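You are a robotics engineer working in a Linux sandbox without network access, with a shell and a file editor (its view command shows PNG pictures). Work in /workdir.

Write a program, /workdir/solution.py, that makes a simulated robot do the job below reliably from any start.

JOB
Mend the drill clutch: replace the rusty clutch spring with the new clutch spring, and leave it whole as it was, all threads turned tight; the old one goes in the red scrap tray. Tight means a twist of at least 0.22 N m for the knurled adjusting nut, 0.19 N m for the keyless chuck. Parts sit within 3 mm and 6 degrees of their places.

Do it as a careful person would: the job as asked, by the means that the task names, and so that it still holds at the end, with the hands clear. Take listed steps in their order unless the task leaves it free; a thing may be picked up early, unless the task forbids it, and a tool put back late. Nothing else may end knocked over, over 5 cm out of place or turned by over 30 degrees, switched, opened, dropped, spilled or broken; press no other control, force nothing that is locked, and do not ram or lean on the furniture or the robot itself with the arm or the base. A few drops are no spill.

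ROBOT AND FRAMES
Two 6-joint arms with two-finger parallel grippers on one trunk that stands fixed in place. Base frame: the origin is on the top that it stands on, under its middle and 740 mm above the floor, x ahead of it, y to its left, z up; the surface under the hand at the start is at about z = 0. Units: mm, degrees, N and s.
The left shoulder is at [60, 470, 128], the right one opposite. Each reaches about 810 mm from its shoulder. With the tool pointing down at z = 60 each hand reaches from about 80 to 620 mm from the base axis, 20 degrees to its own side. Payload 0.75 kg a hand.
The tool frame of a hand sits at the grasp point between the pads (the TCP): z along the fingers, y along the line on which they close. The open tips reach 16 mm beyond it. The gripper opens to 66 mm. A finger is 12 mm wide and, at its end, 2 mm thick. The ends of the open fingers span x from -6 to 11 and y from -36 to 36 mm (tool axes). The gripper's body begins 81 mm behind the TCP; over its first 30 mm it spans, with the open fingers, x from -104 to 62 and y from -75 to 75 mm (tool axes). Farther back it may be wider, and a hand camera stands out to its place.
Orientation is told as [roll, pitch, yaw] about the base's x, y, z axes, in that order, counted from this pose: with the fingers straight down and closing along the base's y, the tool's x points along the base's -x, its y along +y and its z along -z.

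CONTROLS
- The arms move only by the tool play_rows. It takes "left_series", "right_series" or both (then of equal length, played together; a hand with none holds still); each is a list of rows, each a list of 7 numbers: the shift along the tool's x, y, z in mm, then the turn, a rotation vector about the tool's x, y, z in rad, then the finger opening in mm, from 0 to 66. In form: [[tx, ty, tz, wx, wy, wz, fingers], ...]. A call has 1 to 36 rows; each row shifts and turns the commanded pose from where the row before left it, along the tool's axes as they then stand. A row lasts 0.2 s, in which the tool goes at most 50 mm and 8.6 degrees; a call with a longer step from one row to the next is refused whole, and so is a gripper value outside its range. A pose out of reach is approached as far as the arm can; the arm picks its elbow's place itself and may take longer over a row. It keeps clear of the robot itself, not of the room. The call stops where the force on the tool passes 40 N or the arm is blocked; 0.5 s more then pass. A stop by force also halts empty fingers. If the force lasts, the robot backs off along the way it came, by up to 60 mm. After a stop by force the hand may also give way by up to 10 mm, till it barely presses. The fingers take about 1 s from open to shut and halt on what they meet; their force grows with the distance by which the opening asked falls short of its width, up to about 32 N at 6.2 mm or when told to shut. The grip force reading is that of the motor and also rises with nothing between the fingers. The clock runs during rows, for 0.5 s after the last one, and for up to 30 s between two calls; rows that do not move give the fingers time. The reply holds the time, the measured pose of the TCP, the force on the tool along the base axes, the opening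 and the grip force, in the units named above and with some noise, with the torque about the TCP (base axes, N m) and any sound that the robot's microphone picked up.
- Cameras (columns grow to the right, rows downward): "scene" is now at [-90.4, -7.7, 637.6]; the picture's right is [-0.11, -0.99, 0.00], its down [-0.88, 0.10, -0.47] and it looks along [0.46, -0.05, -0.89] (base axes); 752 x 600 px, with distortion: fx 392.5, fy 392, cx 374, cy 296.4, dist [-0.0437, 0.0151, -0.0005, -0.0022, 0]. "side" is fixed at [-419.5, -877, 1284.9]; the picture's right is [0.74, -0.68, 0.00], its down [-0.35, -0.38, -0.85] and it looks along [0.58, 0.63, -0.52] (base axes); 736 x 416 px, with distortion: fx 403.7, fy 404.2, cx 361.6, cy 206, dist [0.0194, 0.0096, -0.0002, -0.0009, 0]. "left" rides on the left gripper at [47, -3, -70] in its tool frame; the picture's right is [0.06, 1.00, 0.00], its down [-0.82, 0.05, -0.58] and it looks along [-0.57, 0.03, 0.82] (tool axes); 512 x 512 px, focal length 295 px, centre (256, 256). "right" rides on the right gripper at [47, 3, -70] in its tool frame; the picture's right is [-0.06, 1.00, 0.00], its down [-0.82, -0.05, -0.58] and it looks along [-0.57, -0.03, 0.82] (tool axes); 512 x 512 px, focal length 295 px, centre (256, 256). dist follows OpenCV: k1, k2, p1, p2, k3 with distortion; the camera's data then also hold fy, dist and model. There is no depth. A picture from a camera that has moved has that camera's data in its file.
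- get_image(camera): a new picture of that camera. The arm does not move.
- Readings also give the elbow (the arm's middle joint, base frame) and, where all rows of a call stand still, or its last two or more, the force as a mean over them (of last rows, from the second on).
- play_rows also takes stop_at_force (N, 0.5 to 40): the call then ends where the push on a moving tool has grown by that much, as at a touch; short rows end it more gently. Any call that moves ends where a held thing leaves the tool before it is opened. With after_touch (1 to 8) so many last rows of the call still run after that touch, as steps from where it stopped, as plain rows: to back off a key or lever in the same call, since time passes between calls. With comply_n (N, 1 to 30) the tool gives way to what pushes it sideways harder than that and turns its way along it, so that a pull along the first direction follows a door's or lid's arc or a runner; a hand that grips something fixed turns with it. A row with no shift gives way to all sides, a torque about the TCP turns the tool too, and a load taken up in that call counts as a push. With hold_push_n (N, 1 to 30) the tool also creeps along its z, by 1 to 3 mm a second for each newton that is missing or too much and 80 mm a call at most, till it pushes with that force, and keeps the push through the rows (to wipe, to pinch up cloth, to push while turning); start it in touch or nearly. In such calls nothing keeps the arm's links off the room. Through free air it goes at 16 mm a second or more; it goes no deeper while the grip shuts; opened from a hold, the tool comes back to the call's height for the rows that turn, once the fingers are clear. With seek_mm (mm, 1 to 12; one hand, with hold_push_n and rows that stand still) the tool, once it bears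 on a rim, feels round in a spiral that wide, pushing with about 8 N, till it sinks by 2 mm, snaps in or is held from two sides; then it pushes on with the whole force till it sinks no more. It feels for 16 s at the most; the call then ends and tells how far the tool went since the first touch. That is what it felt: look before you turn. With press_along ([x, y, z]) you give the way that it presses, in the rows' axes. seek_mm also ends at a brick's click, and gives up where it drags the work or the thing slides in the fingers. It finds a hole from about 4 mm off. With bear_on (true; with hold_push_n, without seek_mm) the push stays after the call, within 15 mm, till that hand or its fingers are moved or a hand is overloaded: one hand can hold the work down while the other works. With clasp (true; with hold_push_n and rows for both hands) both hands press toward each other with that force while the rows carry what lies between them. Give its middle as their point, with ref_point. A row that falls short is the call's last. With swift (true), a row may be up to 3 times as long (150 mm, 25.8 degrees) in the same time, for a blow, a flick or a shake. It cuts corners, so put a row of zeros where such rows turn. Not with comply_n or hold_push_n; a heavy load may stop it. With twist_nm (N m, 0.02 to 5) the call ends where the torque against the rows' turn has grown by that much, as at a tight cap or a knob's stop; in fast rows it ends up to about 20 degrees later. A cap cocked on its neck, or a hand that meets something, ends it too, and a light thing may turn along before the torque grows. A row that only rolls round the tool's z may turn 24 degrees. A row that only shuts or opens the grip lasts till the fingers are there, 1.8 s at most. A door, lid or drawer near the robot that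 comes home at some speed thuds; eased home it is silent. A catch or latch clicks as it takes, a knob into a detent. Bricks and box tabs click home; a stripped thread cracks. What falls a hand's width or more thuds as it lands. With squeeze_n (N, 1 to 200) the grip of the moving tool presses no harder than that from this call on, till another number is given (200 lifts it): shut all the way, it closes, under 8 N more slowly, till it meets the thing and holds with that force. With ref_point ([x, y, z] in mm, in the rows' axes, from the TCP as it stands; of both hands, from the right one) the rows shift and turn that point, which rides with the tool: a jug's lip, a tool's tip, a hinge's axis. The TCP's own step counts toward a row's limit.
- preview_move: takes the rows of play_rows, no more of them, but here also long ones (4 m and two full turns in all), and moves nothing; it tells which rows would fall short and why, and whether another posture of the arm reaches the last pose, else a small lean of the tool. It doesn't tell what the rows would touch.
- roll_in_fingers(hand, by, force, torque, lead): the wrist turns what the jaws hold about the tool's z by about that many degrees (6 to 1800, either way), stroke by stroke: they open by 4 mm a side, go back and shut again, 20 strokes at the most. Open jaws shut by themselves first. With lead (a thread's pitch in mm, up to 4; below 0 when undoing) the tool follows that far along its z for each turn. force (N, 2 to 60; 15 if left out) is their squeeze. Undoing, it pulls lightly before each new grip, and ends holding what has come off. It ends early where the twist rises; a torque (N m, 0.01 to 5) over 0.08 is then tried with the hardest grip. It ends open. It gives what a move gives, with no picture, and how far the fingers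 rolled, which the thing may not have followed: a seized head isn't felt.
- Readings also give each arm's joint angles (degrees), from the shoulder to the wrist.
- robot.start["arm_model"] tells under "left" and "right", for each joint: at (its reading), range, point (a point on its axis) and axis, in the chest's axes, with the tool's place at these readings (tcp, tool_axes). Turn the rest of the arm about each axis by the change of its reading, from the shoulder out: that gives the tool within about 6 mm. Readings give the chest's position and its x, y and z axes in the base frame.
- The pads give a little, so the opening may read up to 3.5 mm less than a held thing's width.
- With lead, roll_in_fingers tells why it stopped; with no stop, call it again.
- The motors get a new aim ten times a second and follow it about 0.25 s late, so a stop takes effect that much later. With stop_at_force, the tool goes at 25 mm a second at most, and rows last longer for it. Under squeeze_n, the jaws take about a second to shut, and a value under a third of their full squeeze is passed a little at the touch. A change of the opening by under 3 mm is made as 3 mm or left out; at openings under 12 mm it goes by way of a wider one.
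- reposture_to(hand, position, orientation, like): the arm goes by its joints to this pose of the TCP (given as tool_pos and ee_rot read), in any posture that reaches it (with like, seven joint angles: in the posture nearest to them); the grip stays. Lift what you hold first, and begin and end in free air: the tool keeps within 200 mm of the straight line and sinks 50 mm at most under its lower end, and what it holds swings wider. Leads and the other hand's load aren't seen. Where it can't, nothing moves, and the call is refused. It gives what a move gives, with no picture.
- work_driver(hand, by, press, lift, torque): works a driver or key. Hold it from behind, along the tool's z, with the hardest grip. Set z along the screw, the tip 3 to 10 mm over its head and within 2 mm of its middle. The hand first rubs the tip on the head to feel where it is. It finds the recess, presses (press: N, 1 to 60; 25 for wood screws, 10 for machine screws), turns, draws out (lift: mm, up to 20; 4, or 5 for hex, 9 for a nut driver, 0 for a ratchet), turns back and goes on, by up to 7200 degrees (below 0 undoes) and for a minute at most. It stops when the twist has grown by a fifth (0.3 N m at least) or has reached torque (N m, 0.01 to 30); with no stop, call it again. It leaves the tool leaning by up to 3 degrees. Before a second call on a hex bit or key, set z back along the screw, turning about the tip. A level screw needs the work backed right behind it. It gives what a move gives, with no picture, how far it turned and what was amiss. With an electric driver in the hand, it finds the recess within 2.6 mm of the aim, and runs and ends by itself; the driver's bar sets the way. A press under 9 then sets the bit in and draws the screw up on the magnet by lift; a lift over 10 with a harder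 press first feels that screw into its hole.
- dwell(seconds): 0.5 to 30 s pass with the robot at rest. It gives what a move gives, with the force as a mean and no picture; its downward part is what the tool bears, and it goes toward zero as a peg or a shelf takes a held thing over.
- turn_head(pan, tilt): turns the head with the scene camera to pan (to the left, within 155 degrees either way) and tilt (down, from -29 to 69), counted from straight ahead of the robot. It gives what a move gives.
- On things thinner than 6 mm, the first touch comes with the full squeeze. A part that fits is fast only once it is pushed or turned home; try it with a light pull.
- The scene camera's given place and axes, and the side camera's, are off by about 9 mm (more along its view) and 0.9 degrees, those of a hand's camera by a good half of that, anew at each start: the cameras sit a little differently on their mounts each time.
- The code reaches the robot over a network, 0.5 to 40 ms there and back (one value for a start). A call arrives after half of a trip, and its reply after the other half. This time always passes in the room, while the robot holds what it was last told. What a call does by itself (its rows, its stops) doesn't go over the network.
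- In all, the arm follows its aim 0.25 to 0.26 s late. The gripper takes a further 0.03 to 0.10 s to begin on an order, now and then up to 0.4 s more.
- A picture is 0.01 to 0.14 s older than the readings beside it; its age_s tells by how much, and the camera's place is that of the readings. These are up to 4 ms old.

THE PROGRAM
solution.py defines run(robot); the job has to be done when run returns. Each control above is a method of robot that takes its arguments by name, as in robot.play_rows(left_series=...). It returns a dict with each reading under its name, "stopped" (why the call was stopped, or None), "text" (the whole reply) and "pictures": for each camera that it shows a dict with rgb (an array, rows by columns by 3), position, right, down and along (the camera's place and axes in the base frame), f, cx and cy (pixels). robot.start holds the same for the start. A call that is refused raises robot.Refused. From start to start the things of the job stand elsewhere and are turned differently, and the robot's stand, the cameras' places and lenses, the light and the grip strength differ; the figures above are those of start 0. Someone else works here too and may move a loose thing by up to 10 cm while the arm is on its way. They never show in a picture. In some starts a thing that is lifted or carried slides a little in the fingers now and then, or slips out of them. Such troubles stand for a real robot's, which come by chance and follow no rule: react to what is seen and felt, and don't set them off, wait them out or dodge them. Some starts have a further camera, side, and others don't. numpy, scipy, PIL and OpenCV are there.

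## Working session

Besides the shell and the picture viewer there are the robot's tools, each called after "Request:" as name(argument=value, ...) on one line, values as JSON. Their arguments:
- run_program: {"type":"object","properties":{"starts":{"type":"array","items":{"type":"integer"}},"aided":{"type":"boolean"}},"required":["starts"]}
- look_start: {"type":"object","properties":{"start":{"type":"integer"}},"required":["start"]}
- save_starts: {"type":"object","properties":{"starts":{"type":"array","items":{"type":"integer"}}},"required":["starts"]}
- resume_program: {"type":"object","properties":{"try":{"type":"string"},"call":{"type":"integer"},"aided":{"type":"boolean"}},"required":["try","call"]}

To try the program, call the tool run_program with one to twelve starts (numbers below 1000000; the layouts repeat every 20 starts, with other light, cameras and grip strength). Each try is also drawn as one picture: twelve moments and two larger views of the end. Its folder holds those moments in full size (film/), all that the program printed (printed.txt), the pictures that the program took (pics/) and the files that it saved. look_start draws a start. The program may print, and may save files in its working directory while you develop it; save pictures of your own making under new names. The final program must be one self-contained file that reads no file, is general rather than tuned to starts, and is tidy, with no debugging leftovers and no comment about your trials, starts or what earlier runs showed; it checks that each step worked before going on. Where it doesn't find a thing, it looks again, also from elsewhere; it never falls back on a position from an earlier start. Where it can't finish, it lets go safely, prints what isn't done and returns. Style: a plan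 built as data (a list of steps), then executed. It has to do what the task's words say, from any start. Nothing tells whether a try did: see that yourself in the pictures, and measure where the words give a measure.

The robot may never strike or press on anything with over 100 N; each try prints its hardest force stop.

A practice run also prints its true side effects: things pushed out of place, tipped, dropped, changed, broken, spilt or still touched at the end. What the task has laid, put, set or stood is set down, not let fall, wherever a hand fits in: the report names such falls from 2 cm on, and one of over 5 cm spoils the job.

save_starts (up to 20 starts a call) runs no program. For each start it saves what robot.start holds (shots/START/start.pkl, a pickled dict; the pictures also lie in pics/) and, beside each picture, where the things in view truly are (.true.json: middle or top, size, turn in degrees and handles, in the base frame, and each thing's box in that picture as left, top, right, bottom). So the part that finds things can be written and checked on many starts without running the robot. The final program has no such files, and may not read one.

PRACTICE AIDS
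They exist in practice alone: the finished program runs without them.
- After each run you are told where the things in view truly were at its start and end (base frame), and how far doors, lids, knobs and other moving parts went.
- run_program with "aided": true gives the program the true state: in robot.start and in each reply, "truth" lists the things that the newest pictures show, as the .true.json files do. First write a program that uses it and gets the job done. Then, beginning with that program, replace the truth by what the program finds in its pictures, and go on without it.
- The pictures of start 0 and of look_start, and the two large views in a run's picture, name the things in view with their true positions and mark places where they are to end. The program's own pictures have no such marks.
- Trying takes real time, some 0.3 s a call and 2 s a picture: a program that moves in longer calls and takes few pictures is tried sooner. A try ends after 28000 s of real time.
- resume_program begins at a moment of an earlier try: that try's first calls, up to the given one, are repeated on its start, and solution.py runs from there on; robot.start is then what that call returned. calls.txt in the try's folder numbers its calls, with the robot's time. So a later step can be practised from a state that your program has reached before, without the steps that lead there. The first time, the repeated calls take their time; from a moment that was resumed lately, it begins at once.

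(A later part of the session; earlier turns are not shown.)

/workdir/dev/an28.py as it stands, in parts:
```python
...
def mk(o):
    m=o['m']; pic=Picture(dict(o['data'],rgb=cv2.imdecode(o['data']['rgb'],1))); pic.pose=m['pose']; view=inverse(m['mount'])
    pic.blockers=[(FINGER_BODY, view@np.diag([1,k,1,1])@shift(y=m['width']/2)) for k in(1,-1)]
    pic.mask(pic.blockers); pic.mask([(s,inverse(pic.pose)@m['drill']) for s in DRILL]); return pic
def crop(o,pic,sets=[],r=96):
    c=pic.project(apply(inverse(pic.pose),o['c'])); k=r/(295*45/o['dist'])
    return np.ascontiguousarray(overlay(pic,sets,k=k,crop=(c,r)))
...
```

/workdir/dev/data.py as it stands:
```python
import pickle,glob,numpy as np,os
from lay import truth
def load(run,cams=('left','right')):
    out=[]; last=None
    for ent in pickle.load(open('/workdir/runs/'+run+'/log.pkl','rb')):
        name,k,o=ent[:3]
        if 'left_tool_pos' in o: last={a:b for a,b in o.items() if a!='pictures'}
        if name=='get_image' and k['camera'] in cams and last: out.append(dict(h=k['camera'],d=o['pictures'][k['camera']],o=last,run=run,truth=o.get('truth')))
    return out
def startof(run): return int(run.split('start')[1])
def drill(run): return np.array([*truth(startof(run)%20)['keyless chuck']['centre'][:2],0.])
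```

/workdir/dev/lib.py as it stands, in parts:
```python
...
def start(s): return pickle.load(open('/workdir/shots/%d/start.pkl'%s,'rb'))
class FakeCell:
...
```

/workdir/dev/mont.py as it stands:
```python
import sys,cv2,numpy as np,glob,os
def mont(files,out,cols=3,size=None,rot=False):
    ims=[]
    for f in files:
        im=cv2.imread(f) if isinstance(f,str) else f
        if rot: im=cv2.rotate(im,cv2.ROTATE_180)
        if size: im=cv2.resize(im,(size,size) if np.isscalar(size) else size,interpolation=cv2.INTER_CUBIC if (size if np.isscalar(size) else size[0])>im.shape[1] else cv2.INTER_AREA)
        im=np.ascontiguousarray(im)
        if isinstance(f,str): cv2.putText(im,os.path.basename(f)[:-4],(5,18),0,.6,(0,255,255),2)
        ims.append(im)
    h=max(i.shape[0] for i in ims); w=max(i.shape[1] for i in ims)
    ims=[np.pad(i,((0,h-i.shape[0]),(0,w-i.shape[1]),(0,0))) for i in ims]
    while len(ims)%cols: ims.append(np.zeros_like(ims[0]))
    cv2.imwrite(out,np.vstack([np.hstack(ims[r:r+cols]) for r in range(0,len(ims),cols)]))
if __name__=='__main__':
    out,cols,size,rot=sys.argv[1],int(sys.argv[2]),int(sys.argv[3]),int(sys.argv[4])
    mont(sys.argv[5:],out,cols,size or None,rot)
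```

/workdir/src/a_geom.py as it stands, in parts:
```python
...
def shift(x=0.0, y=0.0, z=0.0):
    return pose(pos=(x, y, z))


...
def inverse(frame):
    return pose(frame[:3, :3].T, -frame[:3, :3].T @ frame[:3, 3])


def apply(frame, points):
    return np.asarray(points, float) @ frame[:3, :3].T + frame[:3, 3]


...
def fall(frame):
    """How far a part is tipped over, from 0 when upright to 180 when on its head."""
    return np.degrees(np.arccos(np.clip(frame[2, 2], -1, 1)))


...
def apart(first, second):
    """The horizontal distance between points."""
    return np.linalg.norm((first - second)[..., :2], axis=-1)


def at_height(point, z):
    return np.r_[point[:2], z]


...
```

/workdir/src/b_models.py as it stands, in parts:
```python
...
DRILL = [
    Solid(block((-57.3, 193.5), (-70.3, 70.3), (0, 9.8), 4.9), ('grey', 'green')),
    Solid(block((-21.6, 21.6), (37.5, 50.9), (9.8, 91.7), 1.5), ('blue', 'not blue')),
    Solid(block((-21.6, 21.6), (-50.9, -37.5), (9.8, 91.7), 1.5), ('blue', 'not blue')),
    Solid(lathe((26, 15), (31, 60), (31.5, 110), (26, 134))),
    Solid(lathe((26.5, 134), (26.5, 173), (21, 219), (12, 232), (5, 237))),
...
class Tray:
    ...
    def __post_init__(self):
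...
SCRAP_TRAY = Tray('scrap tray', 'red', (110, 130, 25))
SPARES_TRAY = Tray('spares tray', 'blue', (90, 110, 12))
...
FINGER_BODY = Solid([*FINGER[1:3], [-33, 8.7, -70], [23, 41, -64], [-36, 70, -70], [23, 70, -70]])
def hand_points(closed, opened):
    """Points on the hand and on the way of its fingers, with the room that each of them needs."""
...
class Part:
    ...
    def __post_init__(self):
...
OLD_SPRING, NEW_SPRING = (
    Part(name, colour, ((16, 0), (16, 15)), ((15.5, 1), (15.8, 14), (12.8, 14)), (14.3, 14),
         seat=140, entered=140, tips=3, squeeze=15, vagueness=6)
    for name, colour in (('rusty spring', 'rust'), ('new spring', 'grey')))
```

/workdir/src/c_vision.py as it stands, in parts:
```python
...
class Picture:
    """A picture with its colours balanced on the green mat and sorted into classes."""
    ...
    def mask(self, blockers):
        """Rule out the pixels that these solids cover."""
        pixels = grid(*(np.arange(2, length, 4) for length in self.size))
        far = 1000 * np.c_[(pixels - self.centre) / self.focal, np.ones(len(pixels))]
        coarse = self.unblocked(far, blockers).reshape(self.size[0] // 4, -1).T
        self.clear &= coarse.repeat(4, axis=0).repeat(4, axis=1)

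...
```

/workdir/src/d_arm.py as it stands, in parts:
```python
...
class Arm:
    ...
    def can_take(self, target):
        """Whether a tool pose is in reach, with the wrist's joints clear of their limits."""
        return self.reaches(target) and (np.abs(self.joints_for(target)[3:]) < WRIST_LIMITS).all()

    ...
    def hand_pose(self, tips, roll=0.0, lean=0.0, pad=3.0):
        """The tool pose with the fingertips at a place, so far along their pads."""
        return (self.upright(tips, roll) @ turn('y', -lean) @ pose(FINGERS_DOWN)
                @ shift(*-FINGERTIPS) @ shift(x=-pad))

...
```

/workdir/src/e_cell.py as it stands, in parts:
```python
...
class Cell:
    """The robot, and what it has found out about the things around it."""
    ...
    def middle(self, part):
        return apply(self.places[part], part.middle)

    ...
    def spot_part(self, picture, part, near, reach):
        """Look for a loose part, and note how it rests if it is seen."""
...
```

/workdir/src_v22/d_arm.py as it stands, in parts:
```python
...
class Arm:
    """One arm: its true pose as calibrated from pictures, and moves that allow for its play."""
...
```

```bash
cd /workdir; cat src/f_job.py
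```

```text
# ---------------------------------------------------------------- handling

STROKE_END = 160.0
TURNING_PAD = 1.0
WRIST_FRICTION = 0.13  # N m that a twist reading may owe to the wrist itself
CLEAR_OF_SPINDLE = SPINDLE_TOP + 8


def grips(arm, part):
    return -4.5 < arm.width - 2 * part.radius < 2


def close_on(arm, part):
    arm.fingers(0, squeeze_n=part.squeeze)
    if not grips(arm, part):
        raise Mishap(f'the fingers missed the {part.name}')


def open_for(arm, part):
    opening = min(WIDE_OPEN, 2 * part.radius + 20)
    if arm.opening != opening:
        arm.fingers(opening)


def take_hold(cell, arm, part):
    """Note that the part between the shut fingers now goes with the hand."""
    place = cell.places.pop(part)
    arm.spin = heading(place) - heading(arm.tool)
    arm.part, arm.hold = part, inverse(arm.tool) @ place @ turn('z', -arm.spin)
    lean = np.degrees(np.arctan2(-arm.hold[0, 2], -arm.hold[2, 2]))
    arm.hold = shift(arm.hold[0, 3], 0, arm.hold[2, 3]) @ turn('y', lean) @ pose(FINGERS_DOWN)


def let_go(cell, arm, foot):
    part = arm.part
    cell.places[part] = shift(*foot) @ turn('z', heading(arm.tool) + arm.spin)
    arm.part = None
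    open_for(arm, part)


def check_hold(arm):
    """See how the part sits in the fingers, since it may have slid; returns the picture."""
    part = arm.part
    if not grips(arm, part):
        raise Mishap(f'the {part.name} slipped out')
    picture = arm.look()
    near, far = (fit_part(picture, part, inverse(arm.mount) @ arm.hold, slack)
                 for slack in ((4, 0.6, 4, 4), (8, 0.6, 14, 16)))
    quality, found = far if far[0] > near[0] + 0.05 else near
    change = step_between(arm.hold, arm.mount @ found) #DEV
    note('hold', part.name, round(near[0], 2), round(far[0], 2), (arm.mount @ found)[:3, 3], 'change', change[:3], np.degrees(change[4]), lambda: show(picture, part, found)) #DEV
    if quality < GOOD_MATCH:
        raise Mishap(f'the {part.name} is not seen upright in the fingers')
    arm.hold = arm.mount @ found
    arm.hold[1, 3] = 0
    return picture


def hangs_low(arm):
    """Whether the held part has slid so far that the fingers have little of it left."""
    tips = apply(inverse(arm.hold), FINGERTIPS)[2]
    return arm.part.height - tips < 0.55 * (arm.part.height - arm.part.tips)


# On the spindle

def see_on_spindle(cell, arm, part):
    """Check a part on the spindle; tells whether it is at its noted height, else corrects that."""
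    foot = cell.position(part)[2]
    slack = max(8, part.entered - part.seat + 3)
    quality, seen = cell.match(arm.look(), part, cell.axis(foot), (2, 2, slack, 0))
    if quality < GOOD_MATCH:
        raise Mishap(f'the {part.name} is not seen on the spindle')
    if abs(seen[2] - foot) > part.vagueness:
        cell.move_record(part, cell.axis(seen[2]))
    return abs(seen[2] - foot) <= part.vagueness


def reach_down(cell, arm, part, tips, lean=0.0, pad=3.0):
    """Put the open fingers around a part on the spindle."""
    def at(z):
        return arm.hand_pose(cell.axis(z), 0, lean, pad)

    open_for(arm, part)
    if apart(apply(arm.tool, FINGERTIPS), cell.axis(0)) > 8:
        cell.travel(arm, at(cell.top + 14))
        arm.look()
        arm.settle(at(cell.top + 14), 1.5, 5)
    arm.move(at(cell.position(part)[2] + tips), pace=12)
    see_on_spindle(cell, arm, part)
    arm.settle(at(cell.position(part)[2] + tips))


def take_off(cell, part, destination):
    """Grip a part that is not screwed on, and draw it up the spindle till it is clear."""
    arm, lean = cell.carrier(cell.axis(CLEAR_OF_SPINDLE + part.tips), *destination)
    cell.use(arm)
    reach_down(cell, arm, part, part.tips, lean)
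    close_on(arm, part)
    foot = cell.position(part)
    take_hold(cell, arm, part)
    if part.pitch:
        arm.roll_to(arm.goal[5] + 30)
    roll = heading(arm.tool) - arm.azimuth(foot)
    for height in [foot[2] + 12] * bool(part.pitch) + [CLEAR_OF_SPINDLE + 4]:
        arm.move(arm.carry_pose(cell.axis(height), roll), pace=6)
        if apply(arm.tool, arm.point)[2] < (foot[2] + height) / 2 - 1:
            arm.relax()
            let_go(cell, arm, foot)
            raise Mishap(f'the {part.name} does not come off')
    check_hold(arm)
    if hangs_low(arm):
        lay_on_spindle(cell, arm, roll)
        raise Mishap(f'the {part.name} slid in the fingers')
    return arm


def lay_on_spindle(cell, arm, roll):
    """Lower the held part from above the spindle till it rests, and let go."""
    def at(z):
        return arm.carry_pose(cell.axis(z), roll)

    part = arm.part
    arm.settle(at(CLEAR_OF_SPINDLE), height=3)
    check_hold(arm)
    arm.settle(at(CLEAR_OF_SPINDLE), height=3)
    arm.move(at(part.entered + 6), pace=6)
    arm.settle(at(part.entered + 6), height=3, tries=2)
    for push in 2, 5:
        arm.move(at(part.entered - 2), pace=4, push=push)
        above = apply(arm.tool, arm.point)[2] - part.entered
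        if above < 2.5 and not part.pitch:
            break
    if above > 2.5 or (part.pitch and above < -4):
        arm.move(at(CLEAR_OF_SPINDLE), pace=6)
        raise Mishap(f'the {part.name} did not find its place on the spindle')
    arm.relax()
    let_go(cell, arm, cell.axis(part.entered))
    if not see_on_spindle(cell, arm, part):
        raise Mishap(f'the {part.name} does not lie in its place on the spindle')


def regrip(cell, arm, part, angle):
    """Turn the open hand back around a part on the spindle, and grip it again."""
    open_for(arm, part)
    tips = cell.axis(cell.position(part)[2] + part.turning_tips)
    arm.get_in_step()
    arm.goal = arm.joints_for(arm.hand_pose(tips, arm.joints[5] + arm.model[5], pad=0))
    if arm.roll_to(angle):
        raise Mishap(f'the open hand met something at the {part.name}')
    arm.settle(arm.hand_pose(tips, angle + arm.model[5], pad=TURNING_PAD), 1.5, 3, 2)
    close_on(arm, part)


def turn_part(cell, arm, part, degrees, **options):
    """Turn a gripped part off (above 0) or on, following its thread; returns why it stopped."""
    begin, foot = arm.joints[5], cell.position(part)[2]

    def foot_after(angle):
        return np.clip(foot + part.pitch * angle / 360, part.seat, part.entered)

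    stop = arm.roll_to(arm.goal[5] + degrees, foot_after(degrees) - foot, **options)
    cell.move_record(part, cell.axis(foot_after(arm.joints[5] - begin)))
    if not grips(arm, part):
        raise Mishap(f'the fingers slid off the {part.name}')
    return stop


def tighten(cell, arm, part, degrees):
    """Turn on in small steps, by so much at most; tells whether the twist got well above tight."""
    firm = 0
    while degrees > 0:
        if arm.goal[5] < -STROKE_END:
            regrip(cell, arm, part, 0)
        step = 5 if arm.twist < 0.2 else 1.5
        turn_part(cell, arm, part, -step, push=2)
        degrees -= step
        firm += arm.twist > part.tight + WRIST_FRICTION
        if firm >= 6 or arm.twist > part.tight + 2 * WRIST_FRICTION:
            return True
    return False


def run_down(cell, arm, part):
    """Screw a part on, in long strokes till it is near its seat; tells whether it got tight."""
    free = max(0, 360 * (cell.position(part)[2] - part.seat) / part.pitch - 25)
    for _ in range(int(free / STROKE_END / 2) + 6):
        regrip(cell, arm, part, STROKE_END)
        last = 0 <= free < 2 * STROKE_END
        stop = turn_part(cell, arm, part, -free if last else -2 * STROKE_END, push=2, twist_nm=0.45)
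        slow = 30 if stop else 120 if last else 0
        free -= STROKE_END - arm.joints[5] + slow
        if tighten(cell, arm, part, slow):
            return True
    return False


# On the bench

def pick_up(cell, part, destination):
    """Pick a loose part up, checking its place all the way down."""
    arm, _ = cell.carrier(cell.position(part), *destination)
    cell.use(arm)
    arm.fingers(WIDE_OPEN)
    cell.find(arm, part)
    foot = cell.position(part)
    if cell.carrier(foot, *destination)[0] is not arm and arm.lean_for(foot):
        raise Mishap(f'the {part.name} lies nearer the other arm')
    least = max(map(arm.lean_for, (foot, *destination)))
    _, roll, lean = cell.best_grip(arm, [foot + part.tips * UP], range(least, max(least, 32) + 1, 8),
                                   (part, SCRAP_TRAY, SPARES_TRAY))

    def around(z):
        return arm.hand_pose(cell.position(part) + z * UP, roll, lean)

    def has_moved(slack):
        quality, seen = cell.match(arm.look(), part, cell.position(part), slack)
        if quality < GOOD_MATCH:
            raise Mishap(f'the {part.name} is no longer where it was')
        moved = apart(seen, cell.position(part)) > 2.5
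        cell.move_record(part, seen)
        return moved

    cell.travel(arm, around(part.height + 25))
    has_moved((14, 14, 0, 0))
    open_for(arm, part)
    for _ in range(3):
        arm.settle(around(part.height + 10), 1.5, 5)
        if not has_moved((10, 10, 0, 0)):
            break
    arm.move(around(part.tips + 2), pace=10)
    has_moved((6, 6, 2, 0))
    arm.settle(around(part.tips), 1.0)
    close_on(arm, part)
    foot = cell.position(part)
    take_hold(cell, arm, part)
    arm.move(shift(z=25) @ arm.tool, pace=10)
    check_hold(arm)
    if hangs_low(arm):
        set_down(cell, arm, foot, roll)
        raise Mishap(f'the {part.name} slid in the fingers')
    return arm


def set_down(cell, arm, foot, roll):
    """Lower the held part till it stands, let go and come up."""
    part = arm.part
    arm.move(arm.carry_pose(foot + 8 * UP, roll), pace=12)
    for push in 2, 5:
        arm.move(arm.carry_pose(foot - UP, roll), pace=4, push=push)
        if apply(arm.tool, arm.point)[2] < foot[2] + 2:
            break
    if not grips(arm, part) or apply(arm.tool, arm.point)[2] > foot[2] + 8:
        raise Mishap(f'the {part.name} did not come down to its place')
    arm.relax()
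    let_go(cell, arm, at_height(apply(arm.tool, arm.point), foot[2]))
    arm.move(shift(z=part.height + 20) @ arm.tool, pace=15)
    quality, seen = cell.match(arm.look(), part, cell.position(part), (8, 8, 0, 0))
    if quality < GOOD_MATCH:
        raise Mishap(f'the {part.name} does not stand where it was put')
    cell.move_record(part, seen)


def fetch(cell, part, *destination):
    """The arm that holds a part, after taking it from wherever it is."""
    take = take_off if cell.on_spindle(part) else pick_up
    return cell.holder(part) or take(cell, part, destination)


# ---------------------------------------------------------------- the steps

def survey(cell):
    """Find the drill and the trays."""
    for picture in cell.overviews():
        if cell.drill is None:
            near_robot = BENCH[(BENCH[:, 0] > 0) & (apart(BENCH, 0) < 560)]
            score, drill = search(picture, DRILL_MARKS, near_robot, range(0, 360, 12))
            note('drill seen', score, drill[:3, 3], heading(drill)) #DEV
            if score > 0.6:
                _, cell.drill = search(picture, DRILL_MARKS, places_near(drill[:3, 3], 12, 3),
                                       heading(drill) + np.arange(-9, 10, 3))
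        for tray in SCRAP_TRAY, SPARES_TRAY:
            score, place = search(picture, tray.marks, BENCH, TRAY_YAWS)
            note('tray seen', tray.name, score, place[:2, 3]) #DEV
            if score > 0.86:
                cell.places.setdefault(tray, place)
        if cell.drill is not None and len(cell.places) == 2:
            break
    else:
        raise Failure('the drill and both trays were not found')
    for part in OLD_SPRING, NUT, COLLAR, CHUCK:
        cell.places[part] = cell.drill @ shift(z=part.seat)
    cell.move_record(NEW_SPRING, at_height(cell.position(SPARES_TRAY), TRAY_FLOOR))
    cell.worker = min(cell.arms, key=lambda arm: apart(arm.shoulder, cell.axis(0)))


def unscrew(cell, part):
    """Undo a threaded part, and lift it off."""
    arm = cell.worker
    if cell.on_spindle(part):
        cell.use(arm)
        reach_down(cell, arm, part, part.turning_tips, pad=TURNING_PAD)
        turns = (part.entered - cell.position(part)[2]) / part.pitch
        for _ in range(max(1, int(turns * 180 / STROKE_END + 1))):
            regrip(cell, arm, part, -STROKE_END)
            if turn_part(cell, arm, part, 2 * STROKE_END):
                raise Mishap(f'the {part.name} does not turn')
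        open_for(arm, part)
        arm.roll_to(0)
        fetch(cell, part)


def park(cell, part):
    """Stand a part on a free place of the bench."""
    arm = fetch(cell, part)
    spot, roll = cell.parking_spot(arm, part)
    cell.travel(arm, arm.carry_pose(spot + 45 * UP, roll))
    check_hold(arm)
    set_down(cell, arm, spot, roll)


def scrap(cell, part):
    """Lay a part in the middle of the scrap tray."""
    arm = fetch(cell, part, cell.position(SCRAP_TRAY))
    if not any(cell.spot_tray(picture, SCRAP_TRAY, LOOSE_THING_RANGE * (1 + count // 2))
               for count, picture in enumerate(cell.views(arm, cell.position(SCRAP_TRAY)))):
        raise Failure('the scrap tray was not found')
    middle = at_height(cell.position(SCRAP_TRAY), TRAY_FLOOR)
    _, roll, _ = cell.best_grip(arm, [middle + part.tips * UP], [tilt(arm.hold)], (SCRAP_TRAY,))
    for height in 70, 35:
        cell.travel(arm, arm.carry_pose(middle + height * UP, roll))
        score, place = fit_tray(check_hold(arm), SCRAP_TRAY, cell.places[SCRAP_TRAY])
        note('tray close', score, place[:2, 3], wrap(heading(place))) #DEV
        if score < 0.65 or apart(place[:3, 3], middle) > 15:
            raise Mishap('the scrap tray is no longer where it was')
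        middle = at_height(place[:3, 3], TRAY_FLOOR)
    set_down(cell, arm, middle, roll)


def put_on(cell, part):
    """Lower a part onto the spindle, and leave it lying loose there."""
    arm = fetch(cell, part, cell.axis(CLEAR_OF_SPINDLE + part.tips))
    above = cell.axis(CLEAR_OF_SPINDLE)
    roll = wrap(heading(cell.drill) - arm.spin - arm.azimuth(above)) if part is COLLAR else 0
    cell.travel(arm, arm.carry_pose(above + 6 * UP, roll))
    check_hold(arm)
    lay_on_spindle(cell, arm, roll)


def screw_on(cell, part):
    """Run a threaded part down to its seat, and tighten it."""
    arm = cell.worker
    cell.use(arm)
    reach_down(cell, arm, part, part.turning_tips, pad=TURNING_PAD)
    tight = run_down(cell, arm, part)
    open_for(arm, part)
    arm.roll_to(0)
    if not tight:
        put_on(cell, part)
        raise Mishap(f'the {part.name} had not caught its thread')
    cell.move_record(part, cell.axis(part.seat))
    if not see_on_spindle(cell, arm, part):
        raise Mishap(f'the {part.name} is tight but not on its seat')


def snap_on(cell, part):
    """Press a part that lies loose on its seat till it snaps home."""
    arm = cell.worker
    cell.use(arm)
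    reach_down(cell, arm, part, part.tips)
    cell.heard = ''
    close_on(arm, part)
    gripped = arm.tool
    for push in range(12, 40, 4):
        arm.move(gripped, push=push)
        if 'snap' in cell.heard:
            break
    arm.relax()
    open_for(arm, part)
    if 'snap' not in cell.heard:
        raise Mishap(f'the {part.name} did not snap home')
    cell.move_record(part, cell.axis(part.seat))


def withdraw(cell):
    for arm in cell.arms:
        cell.rest(arm)


PLAN = [
    ('find the drill and the trays', survey),
    ('unscrew the chuck', unscrew, CHUCK),
    ('set the chuck aside', park, CHUCK),
    ('pull the collar off and set it aside', park, COLLAR),
    ('unscrew the adjusting nut', unscrew, NUT),
    ('set the nut aside', park, NUT),
    ('put the rusty spring in the scrap tray', scrap, OLD_SPRING),
    ('put the new spring on', put_on, NEW_SPRING),
    ('put the nut on', put_on, NUT),
    ('screw the nut tight', screw_on, NUT),
    ('put the collar on', put_on, COLLAR),
    ('press the collar home', snap_on, COLLAR),
    ('put the chuck on', put_on, CHUCK),
    ('screw the chuck tight', screw_on, CHUCK),
    ('clear the hands', withdraw),
]
ATTEMPTS = 5


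def recover(cell):
    """After a mishap, give up a part that has slipped out, and free the hands."""
    for arm in cell.arms:
        if arm.part is not None and not grips(arm, arm.part):
            foot = at_height(apply(arm.tool, arm.point), 0)
            let_go(cell, arm, cell.axis(arm.part.entered) if apart(foot, cell.axis(0)) < 8 else foot)
        if arm.part is None and arm.opening < WIDE_OPEN:
            arm.fingers(WIDE_OPEN)


def perform(cell, step, *arguments):
    for _ in range(ATTEMPTS):
        try:
            return step(cell, *arguments)
        except Mishap as mishap:
            print(f'Setback: {mishap}.')
            note('MISHAP', mishap) #DEV
            recover(cell)
    raise Failure('it went wrong again and again')


def run(robot):
    cell = Cell(robot)
    for index, (title, *step) in enumerate(PLAN):
        note('=====', title) #DEV
        try:
            perform(cell, *step)
        except Failure as failure:
            print(f'Could not {title}: {failure}.')
            print('Not done: ' + '; '.join(entry[0] for entry in PLAN[index:]) + '.')
            return
    print('The new spring is in, the drill is whole and tight, and the old spring is scrapped.')
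```

```bash
cd /workdir; ls dev; cat dev/build.py; cat dev/ed.py; cat dev/x2.py; cat dev/n.sh; cat dev/an32.py; cat dev/an33.py; cat dev/lib.py
```

```text
P.pkl
P2.pkl
an1.py
an10.py
an11.py
an12.py
an13.py
an14.py
an15.py
an16.py
an17.py
an18.py
an19.py
an2.py
an20.py
an21.py
an22.py
an23.py
an24.py
an25.py
an26.py
an27.py
an28.py
an29.py
an3.py
an30.py
an31.py
an32.py
an33.py
an4.py
an5.py
an6.py
an7.py
an8.py
an9.py
ba.py
base0.py
base1.py
build.py
cache.py
cal0.pkl
data.py
ed.py
est0.pkl
est1.pkl
fb.py
finger.pkl
fits.pkl
fits2.pkl
fr.py
fr_022_start0.pkl
fr_022_start1.pkl
fr_022_start13.pkl
fr_022_start18.pkl
fr_022_start6.pkl
fr_022_start8.pkl
harness.py
held.pkl
kin.py
lay.py
lib.py
loose.pkl
ls0.py
mont.py
n.sh
onspindle.pkl
pick.py
replay.py
side.py
t1.py
t2.py
v.py
vis0.py
vis1.py
vis2.py
x1.py
x2.py
import sys,glob
s=''.join(open(f).read().rstrip('\n')+'\n\n\n' for f in sorted(glob.glob('/workdir/src/[a-f]_*.py'))).rstrip('\n')+'\n'
if 'final' in sys.argv: s=''.join(l for l in s.splitlines(True) if not l.rstrip().endswith('#DEV'))
else:
    s+=open('/workdir/dev/harness.py').read()
    for a in sys.argv[1:]: s+=open(a).read()
compile(s,'s','exec'); open('/workdir/solution.py','w').write(s); print(len(s.splitlines()),'lines')
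def sub(f,a,b):
    f='/workdir/src/'+f; s=open(f).read(); assert s.count(a)==1,(f,a,s.count(a)); open(f,'w').write(s.replace(a,b))
def span(f,a,b,new):
    f='/workdir/src/'+f; s=open(f).read(); assert s.count(a)==1,(f,a,s.count(a)); i=s.index(a); j=s.index(b,i+1) if b else len(s); open(f,'w').write(s[:i]+new+s[j:])
A,B,C,D,E,F='a_geom.py b_models.py c_vision.py d_arm.py e_cell.py f_job.py'.split()

def _run(robot):
    cell=Cell(robot); survey(cell); rng=np.random.default_rng(int(abs(cell.axis(0)[0]*1000)))
    for part in CHUCK,COLLAR,NUT,OLD_SPRING,NEW_SPRING:
        try:
            if part.pitch: perform(cell,unscrew,part)
            arm=perform(cell,fetch,part)
            spot,roll=cell.parking_spot(arm,part)
            T=arm.carry_pose(spot+rng.uniform(90,190)*UP,rng.uniform(-90,90))
            cell.travel(arm,T); arm.move(T@turn('y',rng.choice([-1,1])*rng.uniform(15,35)))
            let_go(cell,arm,spot); cell.call('dwell',seconds=3)
            note('DROP',part.name,spot)
            for k,pic in enumerate(cell.views(arm,spot)):
                if k==1: break
            tr=[t for t in _LOG[-1][2]['truth'] if {'adjusting nut':'nut','rusty spring':'rusty','new spring':'clutch spring'}.get(part.name,part.name) in t['name'] and (part is not NEW_SPRING or 'rusty' not in t['name'])]
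            if tr:
                t0={t['name']:t for t in robot.start['truth']}; c=np.array(tr[0]['centre'])-np.array(t0['keyless chuck']['centre'])*[1,1,0]+cell.axis(0)
                cell.move_record(part,at_height(c,0)); note('AT',part.name,c,tr[0])
                if cell.obstacles([part]).query(at_height(c,100))[0]>100:
                    for z,r in (130,0),(85,rng.uniform(-80,80)):
                        cell.travel(arm,arm.hand_pose(at_height(c,z),r)); arm.look()
        except Failure as e: note('FAIL',e); recover(cell)
#!/bin/bash
# n.sh run from to [exclude-regex]
awk -v a=${2:-0} -v b=${3:-99999} '$1>=a && $1<=b' /workdir/runs/$1/notes.txt | grep -v "joints allow.*\]\"\]$" | grep -v -E "${4:-XXXX}" | sed -E 's/ +/ /g; s/\[ /[/g; s/ \]/]/g; s/"(left|right) joints allow[^"]*",? ?//' | cut -c1-${W:-170}
from lib import *
import lib
loose=pickle.load(open('loose.pkl','rb'))
from an28 import mk
def mk2(o):
    m=o['m']; pic=Picture(dict(o['data'],rgb=cv2.imdecode(o['data']['rgb'],1))); pic.pose=m['pose']; view=inverse(m['mount'])
    pic.blockers=[(FINGER_BODY, view@np.diag([1,k,1,1])@shift(y=m['width']/2)) for k in(1,-1)]
    pic.mask(pic.blockers); pic.mask([(s,inverse(pic.pose)@m['drill']) for s in DRILL[1:]]); return pic
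L=[]
lib.note=lambda *a: L.append(a)
out=[]
for i,o in enumerate(loose):
    if i%2!=int(sys.argv[1]) or (o['tilt']==0 and i%4>1): continue
    part=PARTS[o['n']]; pic=mk2(o); t=time.process_time(); m=o['m']
    cell=Cell.__new__(Cell); cell.drill=m['drill']; cell.places={T:m['places'][T.name] for T in (SCRAP_TRAY,SPARES_TRAY)}; cell.places[part]=np.eye(4)
    L.clear(); ok=cell.spot_part(pic,part,o['c']+[40,30,0],300)
    out.append((i,ok,cell.places[part],list(L),time.process_time()-t))
pickle.dump(out,open('est%s.pkl'%sys.argv[1],'wb'))
from an28 import *
E=sorted(pickle.load(open('est0.pkl','rb'))+pickle.load(open('est1.pkl','rb')),key=lambda e:(loose[e[0]]['n'],loose[e[0]]['tilt'],loose[e[0]]['dist']))
print('time',np.mean([e[4] for e in E]),len(E)); S={}
for i,ok,T,L,_ in E:
    o=loose[i]; part=PARTS[o['n']]; e=apart(apply(T,part.middle),o['c']); want=o['tilt'] if part.telltales else 90*(o['tilt']==90)
    good=ok and e<12 and abs(fall(T)-want)<5
    R=[l[2] for l in L if l[0]=='resting']
    if good:
        b=sorted(max(R,key=max)); others=[max(r) for r in R if max(r)<b[-1]-.15]
        S.setdefault((o['n'],want),[]).append([b[-1],b[-1]-b[-2],max(others,default=0),e])
    else: print('BAD',i,o['run'],o['p'],o['n'][:6],o['tilt'],'d%d a%d'%(o['dist'],o['ang']),ok,'e%d'%e,fall(T).round(),[(float(l[2]),int(apart(l[3],o['c']))) if l[0]=='spot' else l[2] for l in L if l[0]!='found'][:6])
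for k,v in S.items(): v=np.array(v); print(k,len(v),'merit',v[:,0].min().round(2),np.median(v[:,0]).round(2),'margin',v[:,1].min().round(2),'others',v[:,2].max().round(2),'err',v[:,3].max().round())
import sys,pickle,glob,os,time
import numpy as np
np.set_printoptions(precision=2,suppress=True,linewidth=200)
for _f in sorted(glob.glob('/workdir/src/[a-f]_*.py')): exec(compile(open(_f).read(),_f,'exec'))
VERB=False
def note(*a):
    if VERB: print('   ',*[x for x in a if not callable(x)])
from mont import mont
from lay import truth
from data import load
def start(s): return pickle.load(open('/workdir/shots/%d/start.pkl'%s,'rb'))
class FakeCell:
    def __init__(s,st):
        class R: start=st
        s.robot=R; s.drill=None
    def picture(s,side): return Picture(s.data)
def overlay(pic,sets,k=1,rot=True,crop=None):
    im=cv2.resize((255*np.clip(pic.rgb[:,:,::-1]/255,0,1)**.75).astype(np.uint8),None,fx=k,fy=k,interpolation=cv2.INTER_CUBIC)
    for uv,col in sets:
        for p in uv: cv2.circle(im,tuple(int(v) for v in np.round((p+.5)*k-.5)),1,col,-1)
    if crop is not None:
        c,r=crop; im=cv2.getRectSubPix(im,(2*r,2*r),tuple(float(v*k) for v in c))
    return cv2.rotate(im,cv2.ROTATE_180) if rot else im
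def rims(pic,part,T):
    P=np.vstack([circle(r,z,48) for r,z in part.rims]); P=P[~part.body.hides(inverse(T)[:3,3],P,-.7)]
    return pic.project(apply(T,P))
class Run:
    def __init__(s,name):
        s.name=name; d=pickle.load(open('/workdir/runs/%s/log.pkl'%name,'rb')); s.start,s.log,s.show=d[:3]; s.poses=d[3] if len(d)>3 else {}; s.bare=d[4] if len(d)>4 else None
        s.pics=[(i,o['pictures'][k['camera']]) for i,(n,k,o) in enumerate(s.log) if n=='get_image']
    def data(s,p):
        d=dict(s.pics[p][1]); d['rgb']=cv2.imdecode(d['rgb'],1); return d
    def truth(s,p): return {t['name']:t for t in s.log[s.pics[p][0]][2].get('truth',[])}
    def picture(s,p):
        pic=Picture(s.data(p)); m=s.poses.get(p)
        if m:
            pic.pose=m['pose']; view=inverse(m['mount'])
            pic.blockers=[(FINGER_BODY, view@np.diag([1,k,1,1])@shift(y=m['width']/2)) for k in(1,-1)]
        return pic
PARTS={p.name:p for p in(CHUCK,COLLAR,NUT,OLD_SPRING,NEW_SPRING)}
```

```bash
cd /workdir; cat dev/harness.py; sed -n 1,400p src_v22/e_cell.py | grep -n "def best_grip" -A60 | head -90; cat dev/v.py; ls runs | tail -40
```

```text
# ---- dev harness
import pickle, time, traceback
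np.set_printoptions(precision=1, suppress=True, linewidth=220)
_N = []; _LOG = []; _ST = {'clock': 0, 'pic': -1}; _SHOW = []
def note(*a):
    out = []
    for x in a:
        if callable(x): x = x()
        if x is None: continue
        out.append('%.2f' % x if isinstance(x, float) else str(x))
    _N.append('%6.1f c%-3d p%-3d ' % (_ST['clock'], len(_LOG), _ST['pic']) + ' '.join(out))
def fixerr(arm, camera, picture):
    here = inverse(arm.mount)
    d = apply(camera @ here, arm.point) - apply(picture.pose @ here, arm.point)
    return 'err %s %.2fdeg' % (d, np.degrees(np.linalg.norm(step_between(picture.pose, camera)[3:])))
def show(picture, part, found):
    _SHOW.append((_ST['pic'], part.name, found, picture.pose))
_POSES = {}; _look = Arm.look
def _look2(self):
    p = _look(self); c = self.cell; _ST['cell'] = c
    _POSES[_ST['pic']] = dict(pose=p.pose, side=self.side, mount=self.mount, width=self.width, drill=c.drill, part=self.part and self.part.name, hold=self.hold, places={t.name: v for t, v in c.places.items()}, call=len(_LOG))
    return p
Arm.look = _look2
class _Proxy:
    def __init__(s, r): s._r = r; s.start = r.start; s.Refused = r.Refused
    def __getattr__(s, name):
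        def f(**k):
            o = getattr(s._r, name)(**k)
            _LOG.append((name, k, o)); _ST['clock'] = o.get('clock', _ST['clock'])
            if name == 'get_image': _ST['pic'] += 1
            x = [l for l in o['text'].split('\n') if l and not l.startswith(('left_', 'right_', 'chest', 'clock', 'head', 'left joints', 'right joints', 'stops so far'))]
            if x and name != 'get_image': note('TEXT', x)
            for t in o.get('truth', []):
                if any(w in t['name'] for w in ('chuck', 'collar', 'nut', 'spring')) and _ST.get(t['name']) != (t.get('centre'), t.get('tilt')):
                    _ST[t['name']] = (t.get('centre'), t.get('tilt')); note('    TRUTH', t['name'], t.get('centre'), t.get('foot_top_z'), 'tilt', t.get('tilt'), 'yaw', t.get('yaw'))
            return o
        return f
_run = run
def run(robot):
    t = time.process_time()
    try: _run(_Proxy(robot))
    except Exception: print(traceback.format_exc()[-1200:])
    finally:
        open('notes.txt', 'w').write('\n'.join(_N) + '\n')
        for n, k, o in _LOG:
            for d in o.get('pictures', {}).values(): d['rgb'] = cv2.imencode('.png', np.ascontiguousarray(d['rgb']))[1]
        pickle.dump((robot.start, _LOG, _SHOW, _POSES, _ST['cell'].bare if 'cell' in _ST else None), open('log.pkl', 'wb'))
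        print('clock', _ST['clock'], 'calls', len(_LOG), 'pics', _ST['pic'] + 1, 'cpu %.0f' % (time.process_time() - t))
71:    def best_grip(self, arm, spots, lean=0.0, ignored=(), costs=0.0):
72-        """The spot for the fingertips, and the roll, that leave the open hand most room."""
73-        rolls = np.arange(-90, 91, 15)
74-        hands = np.array([[apply(arm.hand_pose(spot, roll, lean), OPEN_HAND) for roll in rolls]
75-                          for spot in spots])
76-        room = self.obstacles(ignored).query(hands, distance_upper_bound=35)[0].min(2)
77-        merit = np.minimum(room, 35) - 0.05 * np.abs(rolls) - np.reshape(costs, (-1, 1))
78-        spot, roll = np.unravel_index(merit.argmax(), merit.shape)
79-        note('best grip', spots[spot], rolls[roll], room[spot, roll]) #DEV
80-        return spots[spot], rolls[roll]
81-
82-    def parking_spot(self, arm, part):
83-        """A free place near the drill for a part's foot, and the roll to set it down with."""
84-        spots = BENCH[self.bare & (BENCH[:, :2] % 20 == 10).all(1)]
85-        radius = apart(spots, apply(arm.stand, arm.shoulder))
86-        spots = spots[(radius > 195) & (radius < 450)]
87-        for thing in self.places:
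88-            spots = spots[apart(spots, self.position(thing)) > (110 if isinstance(thing, Tray) else 75)]
89-        if not len(spots):
90-            raise Failure(f'no room was seen for the {part.name}')
91-        room = np.minimum(self.obstacles().query(spots)[0], 90)
92-        tips, roll = self.best_grip(arm, spots + part.tips * UP,
93-                                    costs=0.03 * apart(spots, self.axis(0)) - 0.15 * room)
94-        return at_height(tips, 0), roll
95-
96-    def carrier(self, *places):
97-        """The arm that reaches these places with the least lean, and that lean."""
98-        arm = min(self.arms, key=lambda arm: (max(map(arm.lean_for, places)),
99-                                              apart(places[0], arm.shoulder)))
100-        return arm, max(map(arm.lean_for, places))
101-
102-    # Getting about
103-
104-    def use(self, arm):
105-        """Clear the way for an arm, and calibrate it on the drill if that is yet to be done."""
106-        for other in self.arms:
107-            if other is not arm:
108-                self.rest(other)
109-        if len(arm.drill_fixes) < 3:
110-            self.calibrate(arm)
111-
112-    def rest(self, arm):
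113-        home = at_height(arm.shoulder, 310) + [240, 0, 0]
114-        if np.linalg.norm(apply(arm.tool, FINGERTIPS) - home) > 40:
115-            self.travel(arm, arm.hand_pose(home))
116-
117-    def calibrate(self, arm):
118-        """Look at the drill, and at the bench on both sides of it, from several postures."""
119-        stations = ((220, 0, 0), (200, 35, 0), (200, -35, 0), (330, 0, 30), (400, 0, -30),
120-                    (300, 20, -20), (300, -20, 20), (280, 0, 0), (380, 0, 0))
121-        for count, (radius, swing, roll) in enumerate(stations, 1):
122-            tips = arm.shoulder + apply(turn('z', arm.azimuth(self.axis(0)) + swing), [radius, 0, 0])
123-            self.travel(arm, arm.hand_pose(at_height(tips, VIEW_HEIGHT), roll))
124-            picture = arm.look()
125-            if len(arm.drill_fixes) > 1 and not swing:
126-                for tray in SCRAP_TRAY, SPARES_TRAY:
127-                    self.spot_tray(picture, tray)
128-            if count >= 5 and len(arm.drill_fixes) >= 3 and arm.finger_fixes:
129-                return
130-        raise Failure(f'the {arm.side} hand camera did not make out the drill')
131-
from lib import *
# v.py cols run p p ... [run p ...]
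ims=[]
for a in sys.argv[2:]:
    if 'start' in a: R=Run(a); continue
    p=int(a); pic=R.picture(p)
    sets=[(rims(pic,PARTS[n],T),(255,0,255)) for q,n,T,_ in R.show if q==p][-1:]
    im=np.ascontiguousarray(overlay(pic,sets,rot=pic.distortion is None)); cv2.putText(im,R.name[:3]+'_'+R.name[9:]+':'+a,(5,18),0,.6,(0,255,255),2); ims.append(im)
mont(ims,'/workdir/pics/a.png',int(sys.argv[1]))
019_start19
019_start2
019_start6
019_start7
020_start0
020_start1
020_start13
020_start2
020_start6
021_start0
021_start2
022_start0
022_start1
022_start13
022_start18
022_start6
022_start8
023_start1
024_start13
024_start18
025_start10
025_start11
025_start12
025_start14
025_start15
025_start16
025_start2
025_start3
025_start4
025_start5
025_start7
025_start9
026_start1
026_start15
026_start17
026_start19
026_start2
026_start4
026_start7
026_start9
```

```bash
cd /workdir/dev; cat an28.py; cat > an34.py <<'EOF'
from lib import *
cell=FakeCell(start(0)); arm=Arm(cell,'right')
for r in 200,260,320,380,440,500,560:
    row=[]
    for roll in 0,45,90,135,165:
        tips=at_height(arm.shoulder+[r,0,0],15)
        ok=[l for l in range(-60,71,5) if arm.can_take(arm.hand_pose(tips,roll,l))]
        row.append('%4d..%3d'%(min(ok),max(ok))+('*' if len(ok)!=(max(ok)-min(ok))//5+1 else ' ') if ok else '   none   ')
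    print(r,*row)
P,need=np.split(hand_points(40,60),[3],axis=1)
for l in range(-45,66,10): print(l, (apply(arm.hand_pose(np.r_[300,-470,15.],0,l),P)[P[:,2]<-50,2]).min().round(),end='; ')
print(start(0)['arm_model']['right']['range'])
EOF
python3 an34.py
```

```text
from lib import *
loose=pickle.load(open('loose.pkl','rb'))
def mk(o):
    m=o['m']; pic=Picture(dict(o['data'],rgb=cv2.imdecode(o['data']['rgb'],1))); pic.pose=m['pose']; view=inverse(m['mount'])
    pic.blockers=[(FINGER_BODY, view@np.diag([1,k,1,1])@shift(y=m['width']/2)) for k in(1,-1)]
    pic.mask(pic.blockers); pic.mask([(s,inverse(pic.pose)@m['drill']) for s in DRILL]); return pic
def crop(o,pic,sets=[],r=96):
    c=pic.project(apply(inverse(pic.pose),o['c'])); k=r/(295*45/o['dist'])
    return np.ascontiguousarray(overlay(pic,sets,k=k,crop=(c,r)))
if __name__=='__main__':
    ims=[]
    for key in ('collar',0),('collar',90),('collar',180),('chuck',90),('new spring',90),('adjusting nut',162):
        O=sorted([o for o in loose if (o['n'],o['tilt'])==key],key=lambda o:o['dist'])
        for i in np.linspace(0,len(O)-1,8).astype(int) if O else []:
            im=crop(O[i],mk(O[i])); cv2.putText(im,'%d %d'%(O[i]['dist'],O[i]['ang']),(3,14),0,.5,(0,255,255),1); ims.append(im)
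    mont(ims,'/workdir/pics/a.png',8)
200  -60.. 60   -60.. 55   -60.. 70   -60.. 65   -50..  5 
260  -60.. 70   -60.. 60   -60.. 70   -60.. 70   -40..  5 
320  -60.. 70   -60.. 70   -60.. 70   -60.. 70   -35.. 10 
380  -50.. 70   -60.. 70   -60.. 70   -60.. 65   -35.. 10 
440  -40.. 70   -55.. 70   -60.. 70   -60.. 55   -40.. 40*
500  -20.. 70   -30.. 70   -60.. 70   -60.. 35   -45.. 25 
560   -5.. 70   -10.. 70   -60.. 70   -60.. 10   -45..  5 
-45 6.0; -35 31.0; -25 55.0; -15 78.0; -5 99.0; 5 103.0; 15 88.0; 25 72.0; 35 54.0; 45 34.0; 55 14.0; 65 -6.0; [[-175.0, 175.0], [-104.0, 70.0], [0.0, 0.0], [2.0, 178.0], [-175.0, 175.0], [-105.0, 126.0], [-175.0, 175.0]]
```

```bash
cd /workdir/dev; cat > an35.py <<'EOF'
from lib import *
import lib
loose=pickle.load(open('loose.pkl','rb'))
def mk2(o):
    m=o['m']; pic=Picture(dict(o['data'],rgb=cv2.imdecode(o['data']['rgb'],1))); pic.pose=m['pose']; view=inverse(m['mount'])
    pic.blockers=[(FINGER_BODY, view@np.diag([1,k,1,1])@shift(y=m['width']/2)) for k in(1,-1)]
    pic.mask(pic.blockers); pic.mask([(s,inverse(pic.pose)@m['drill']) for s in DRILL[1:]]); return pic
L=[]
lib.note=lambda *a: L.append(a)
col=sys.argv[1]
part=NEW_SPRING; part.colour=col; part.__post_init__()
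O=sorted([o for o in loose if o['n']=='new spring'],key=lambda o:(o['tilt'],o['dist']))
O=[o for i,o in enumerate(O) if o['tilt']==90 or i%3==0]
for o in O:
    pic=mk2(o); m=o['m']
    cell=Cell.__new__(Cell); cell.drill=m['drill']; cell.places={T:m['places'][T.name] for T in (SCRAP_TRAY,SPARES_TRAY)}; cell.places[part]=np.eye(4)
    L.clear(); ok=cell.spot_part(pic,part,o['c']+[40,30,0],300)
    print(col[:2],o['tilt'],'d%d'%o['dist'],ok,'e%d'%apart(cell.middle(part),o['c']),int(fall(cell.places[part])),*[(float(l[2]),int(apart(l[3],o['c']))) if l[0]=='spot' else l[2] for l in L if l[0]!='found'][:6])
EOF
python3 an35.py grey > /tmp/g.txt & python3 an35.py plain > /tmp/p.txt; wait; cat /tmp/g.txt /tmp/p.txt
```

```text
gr 0 d83 True e1 0 (0.85, 2) [1.62, 1.05]
gr 0 d95 True e0 0 (0.83, 2) [1.58, 1.09]
gr 0 d100 True e2 0 (0.94, 2) [1.47, 1.11] (0.74, 110) [1.01, 0.94] (0.7, 44)
gr 0 d104 True e1 0 (0.92, 2) [1.49, 1.15] (0.74, 101) [0.98, 1.02] (0.7, 46)
gr 0 d110 True e0 0 (0.97, 2) [1.67, 1.14]
gr 0 d115 True e1 0 (0.9, 0) [1.69, 1.13]
gr 0 d118 True e2 0 (0.98, 2) [1.59, 1.14]
gr 0 d123 True e1 0 (0.97, 2) [1.59, 1.14]
gr 0 d127 True e0 0 (0.96, 2) [1.68, 1.17]
gr 0 d136 True e0 0 (0.94, 2) [1.66, 1.13]
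gr 0 d169 True e0 0 (1.0, 2) [1.81, 1.1]
gr 0 d213 True e0 0 (1.0, 2) [1.82, 1.01]
gr 0 d286 True e0 0 (1.0, 2) [1.67, 1.25]
gr 0 d295 True e0 0 (0.97, 2) [1.66, 1.25]
gr 0 d299 True e3 0 (1.0, 2) [1.64, 1.21]
gr 0 d303 True e0 0 (1.0, 2) [1.79, 1.27]
gr 0 d306 True e0 0 (1.0, 2) [1.7, 1.3]
gr 0 d314 True e2 0 (0.98, 2) [1.56, 1.27]
gr 0 d323 True e1 0 (0.95, 2) [1.69, 1.37]
gr 0 d356 True e0 0 (1.0, 2) [1.64, 1.43]
gr 0 d370 True e0 0 (1.0, 2) [1.63, 1.42]
gr 0 d385 True e2 0 (0.99, 2) [1.67, 1.46]
gr 0 d395 True e2 0 (1.0, 2) [1.61, 1.23]
gr 0 d401 True e2 0 (0.88, 2) [1.47, 1.02] (0.77, 248) [0.87, 0.64] (0.71, 221)
gr 0 d410 True e3 0 (1.0, 4) [1.67, 1.54]
gr 0 d412 True e1 0 (1.0, 2) [1.68, 1.37]
gr 90 d82 True e2 89 (0.82, 4) [1.16, 1.2] (0.75, 256) [0.8, 0.55] (0.71, 49)
gr 90 d94 True e0 90 (0.82, 4) [1.07, 1.15] (0.79, 276) [0.96, 0.68] (0.76, 289) [0.91, 0.54]
gr 90 d96 True e1 90 (0.79, 5) [1.04, 1.16] (0.77, 281) [0.94, 0.65] (0.77, 299) [0.9, 0.53]
gr 90 d96 True e1 90 (0.82, 7) [1.11, 1.21] (0.78, 269) [0.93, 0.59] (0.78, 273) [0.96, 0.62]
gr 90 d106 True e3 90 (0.82, 5) [1.03, 1.12] (0.77, 272) [0.84, 0.57] (0.77, 278) [0.84, 0.63]
gr 90 d108 True e0 90 (0.85, 4) [1.07, 1.2] (0.77, 276) [0.85, 0.65] (0.77, 95) [0.7, 0.67]
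gr 90 d109 True e79 89 (0.81, 2) [0.96, 1.17] (0.78, 272) [0.86, 0.61] (0.78, 88) [0.99, 1.24]
gr 90 d109 True e1 90 (0.82, 2) [1.04, 1.26] (0.78, 296) [0.87, 0.59] (0.77, 276) [0.86, 0.65]
gr 90 d281 True e2 89 (0.81, 7) [1.08, 1.29] (0.77, 295) [0.9, 0.87] (0.76, 130) [0.88, 1.12]
gr 90 d285 True e1 90 (0.8, 1) [0.84, 1.38] (0.77, 283) [0.9, 0.82] (0.74, 139) [0.89, 1.16]
gr 90 d285 True e1 90 (0.79, 1) [1.05, 1.37] (0.75, 282) [0.9, 0.83] (0.73, 140) [0.88, 1.13]
gr 90 d290 True e1 90 (0.85, 8) [1.01, 1.28] (0.74, 278) [0.9, 0.74] (0.7, 100)
gr 90 d396 True e1 90 (0.84, 4) [1.01, 1.35] (0.78, 122) [0.91, 0.93] (0.77, 157) [0.88, 1.17]
gr 180 d168 True e1 0 (1.0, 2) [1.8, 1.01]
gr 180 d221 True e8 0 (1.0, 10) [1.83, 1.21]
gr 180 d403 True e3 0 (0.98, 6) [1.74, 1.44]
pl 0 d83 True e1 0 (0.85, 2) [1.62, 1.05]
pl 0 d95 True e0 0 (0.83, 2) [1.58, 1.09]
pl 0 d100 True e2 0 (0.94, 2) [1.49, 1.12] (0.74, 110) [1.01, 0.94] (0.7, 44)
pl 0 d104 True e1 0 (0.94, 2) [1.49, 1.08] (0.75, 101) [0.99, 0.97] (0.7, 46)
pl 0 d110 True e0 0 (0.97, 2) [1.67, 1.14]
pl 0 d115 True e1 0 (0.9, 0) [1.69, 1.13]
pl 0 d118 True e2 0 (0.98, 2) [1.59, 1.15]
pl 0 d123 True e1 0 (0.97, 2) [1.59, 1.14]
pl 0 d127 True e0 0 (0.96, 2) [1.68, 1.17]
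pl 0 d136 True e0 0 (0.94, 2) [1.66, 1.16]
pl 0 d169 True e0 0 (1.0, 2) [1.81, 1.09]
pl 0 d213 True e0 0 (1.0, 2) [1.83, 1.21]
pl 0 d286 True e0 0 (1.0, 2) [1.67, 1.25]
pl 0 d295 True e0 0 (0.99, 2) [1.66, 1.25]
pl 0 d299 True e3 0 (1.0, 2) [1.64, 1.25]
pl 0 d303 True e0 0 (1.0, 2) [1.77, 1.24]
pl 0 d306 True e0 0 (1.0, 2) [1.7, 1.3]
pl 0 d314 True e2 0 (0.98, 2) [1.56, 1.27]
pl 0 d323 True e1 0 (0.96, 0) [1.73, 1.37]
pl 0 d356 True e0 0 (1.0, 2) [1.64, 1.43]
pl 0 d370 True e0 0 (1.0, 2) [1.63, 1.42]
pl 0 d385 True e2 0 (1.0, 2) [1.67, 1.46]
pl 0 d395 True e2 0 (1.0, 2) [1.61, 1.19]
pl 0 d401 True e2 0 (0.88, 2) [1.47, 1.03] (0.78, 213) [0.93, 0.76] (0.75, 223) [0.96, 0.69]
pl 0 d410 True e3 0 (1.0, 2) [1.74, 1.47]
pl 0 d412 True e1 0 (1.0, 2) [1.68, 1.41]
pl 90 d82 True e2 89 (0.84, 4) [1.17, 1.19] (0.75, 256) [0.8, 0.55] (0.71, 49)
pl 90 d94 True e0 90 (0.84, 4) [1.1, 1.18] (0.79, 276) [0.96, 0.69] (0.76, 289) [0.91, 0.54]
pl 90 d96 False e133 0 (0.81, 6) [1.03, 1.09] (0.77, 281) [0.94, 0.65] (0.77, 299) [0.9, 0.53]
pl 90 d96 True e0 90 (0.82, 4) [1.12, 1.14] (0.78, 269) [0.93, 0.59] (0.78, 273) [0.96, 0.67]
pl 90 d106 True e2 90 (0.82, 5) [1.04, 1.19] (0.77, 272) [0.84, 0.57] (0.77, 278) [0.84, 0.63]
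pl 90 d108 True e0 90 (0.85, 4) [1.05, 1.21] (0.77, 276) [0.85, 0.65] (0.77, 95) [0.72, 0.67]
pl 90 d109 True e3 89 (0.81, 2) [0.94, 1.18] (0.79, 88) [0.99, 1.18] (0.78, 272) [0.86, 0.61]
pl 90 d109 True e1 90 (0.83, 2) [1.1, 1.22] (0.78, 296) [0.87, 0.59] (0.77, 276) [0.87, 0.65]
pl 90 d281 True e3 89 (0.81, 4) [0.95, 1.31] (0.7, 137)
pl 90 d285 True e1 90 (0.82, 6) [0.97, 1.36] (0.71, 262)
pl 90 d285 True e0 90 (0.8, 1) [0.95, 1.37] (0.71, 141)
pl 90 d290 True e1 89 (0.86, 4) [1.0, 1.26] (0.7, 200)
pl 90 d396 True e1 90 (0.85, 1) [1.03, 1.33] (0.74, 334) [0.98, 0.93] (0.7, 111)
pl 180 d168 True e1 0 (1.0, 2) [1.8, 1.13]
pl 180 d221 True e8 0 (1.0, 10) [1.83, 1.21]
pl 180 d403 True e3 0 (1.0, 6) [1.77, 1.45]
```

```bash
cd /workdir/dev; cat > an36.py <<'EOF'
from an28 import *
O=sorted([o for o in loose if o['n']=='new spring' and o['tilt']==90],key=lambda o:o['dist'])
ims=[]
for o in O[:12]:
    im=crop(o,mk(o),r=128); cv2.putText(im,'%s %d %d'%(o['run'][-7:],o['dist'],o['ang']),(3,14),0,.5,(0,255,255),1); ims.append(im)
mont(ims,'/workdir/pics/a.png',6)
EOF
python3 an36.py
```

```text
(no output)
```

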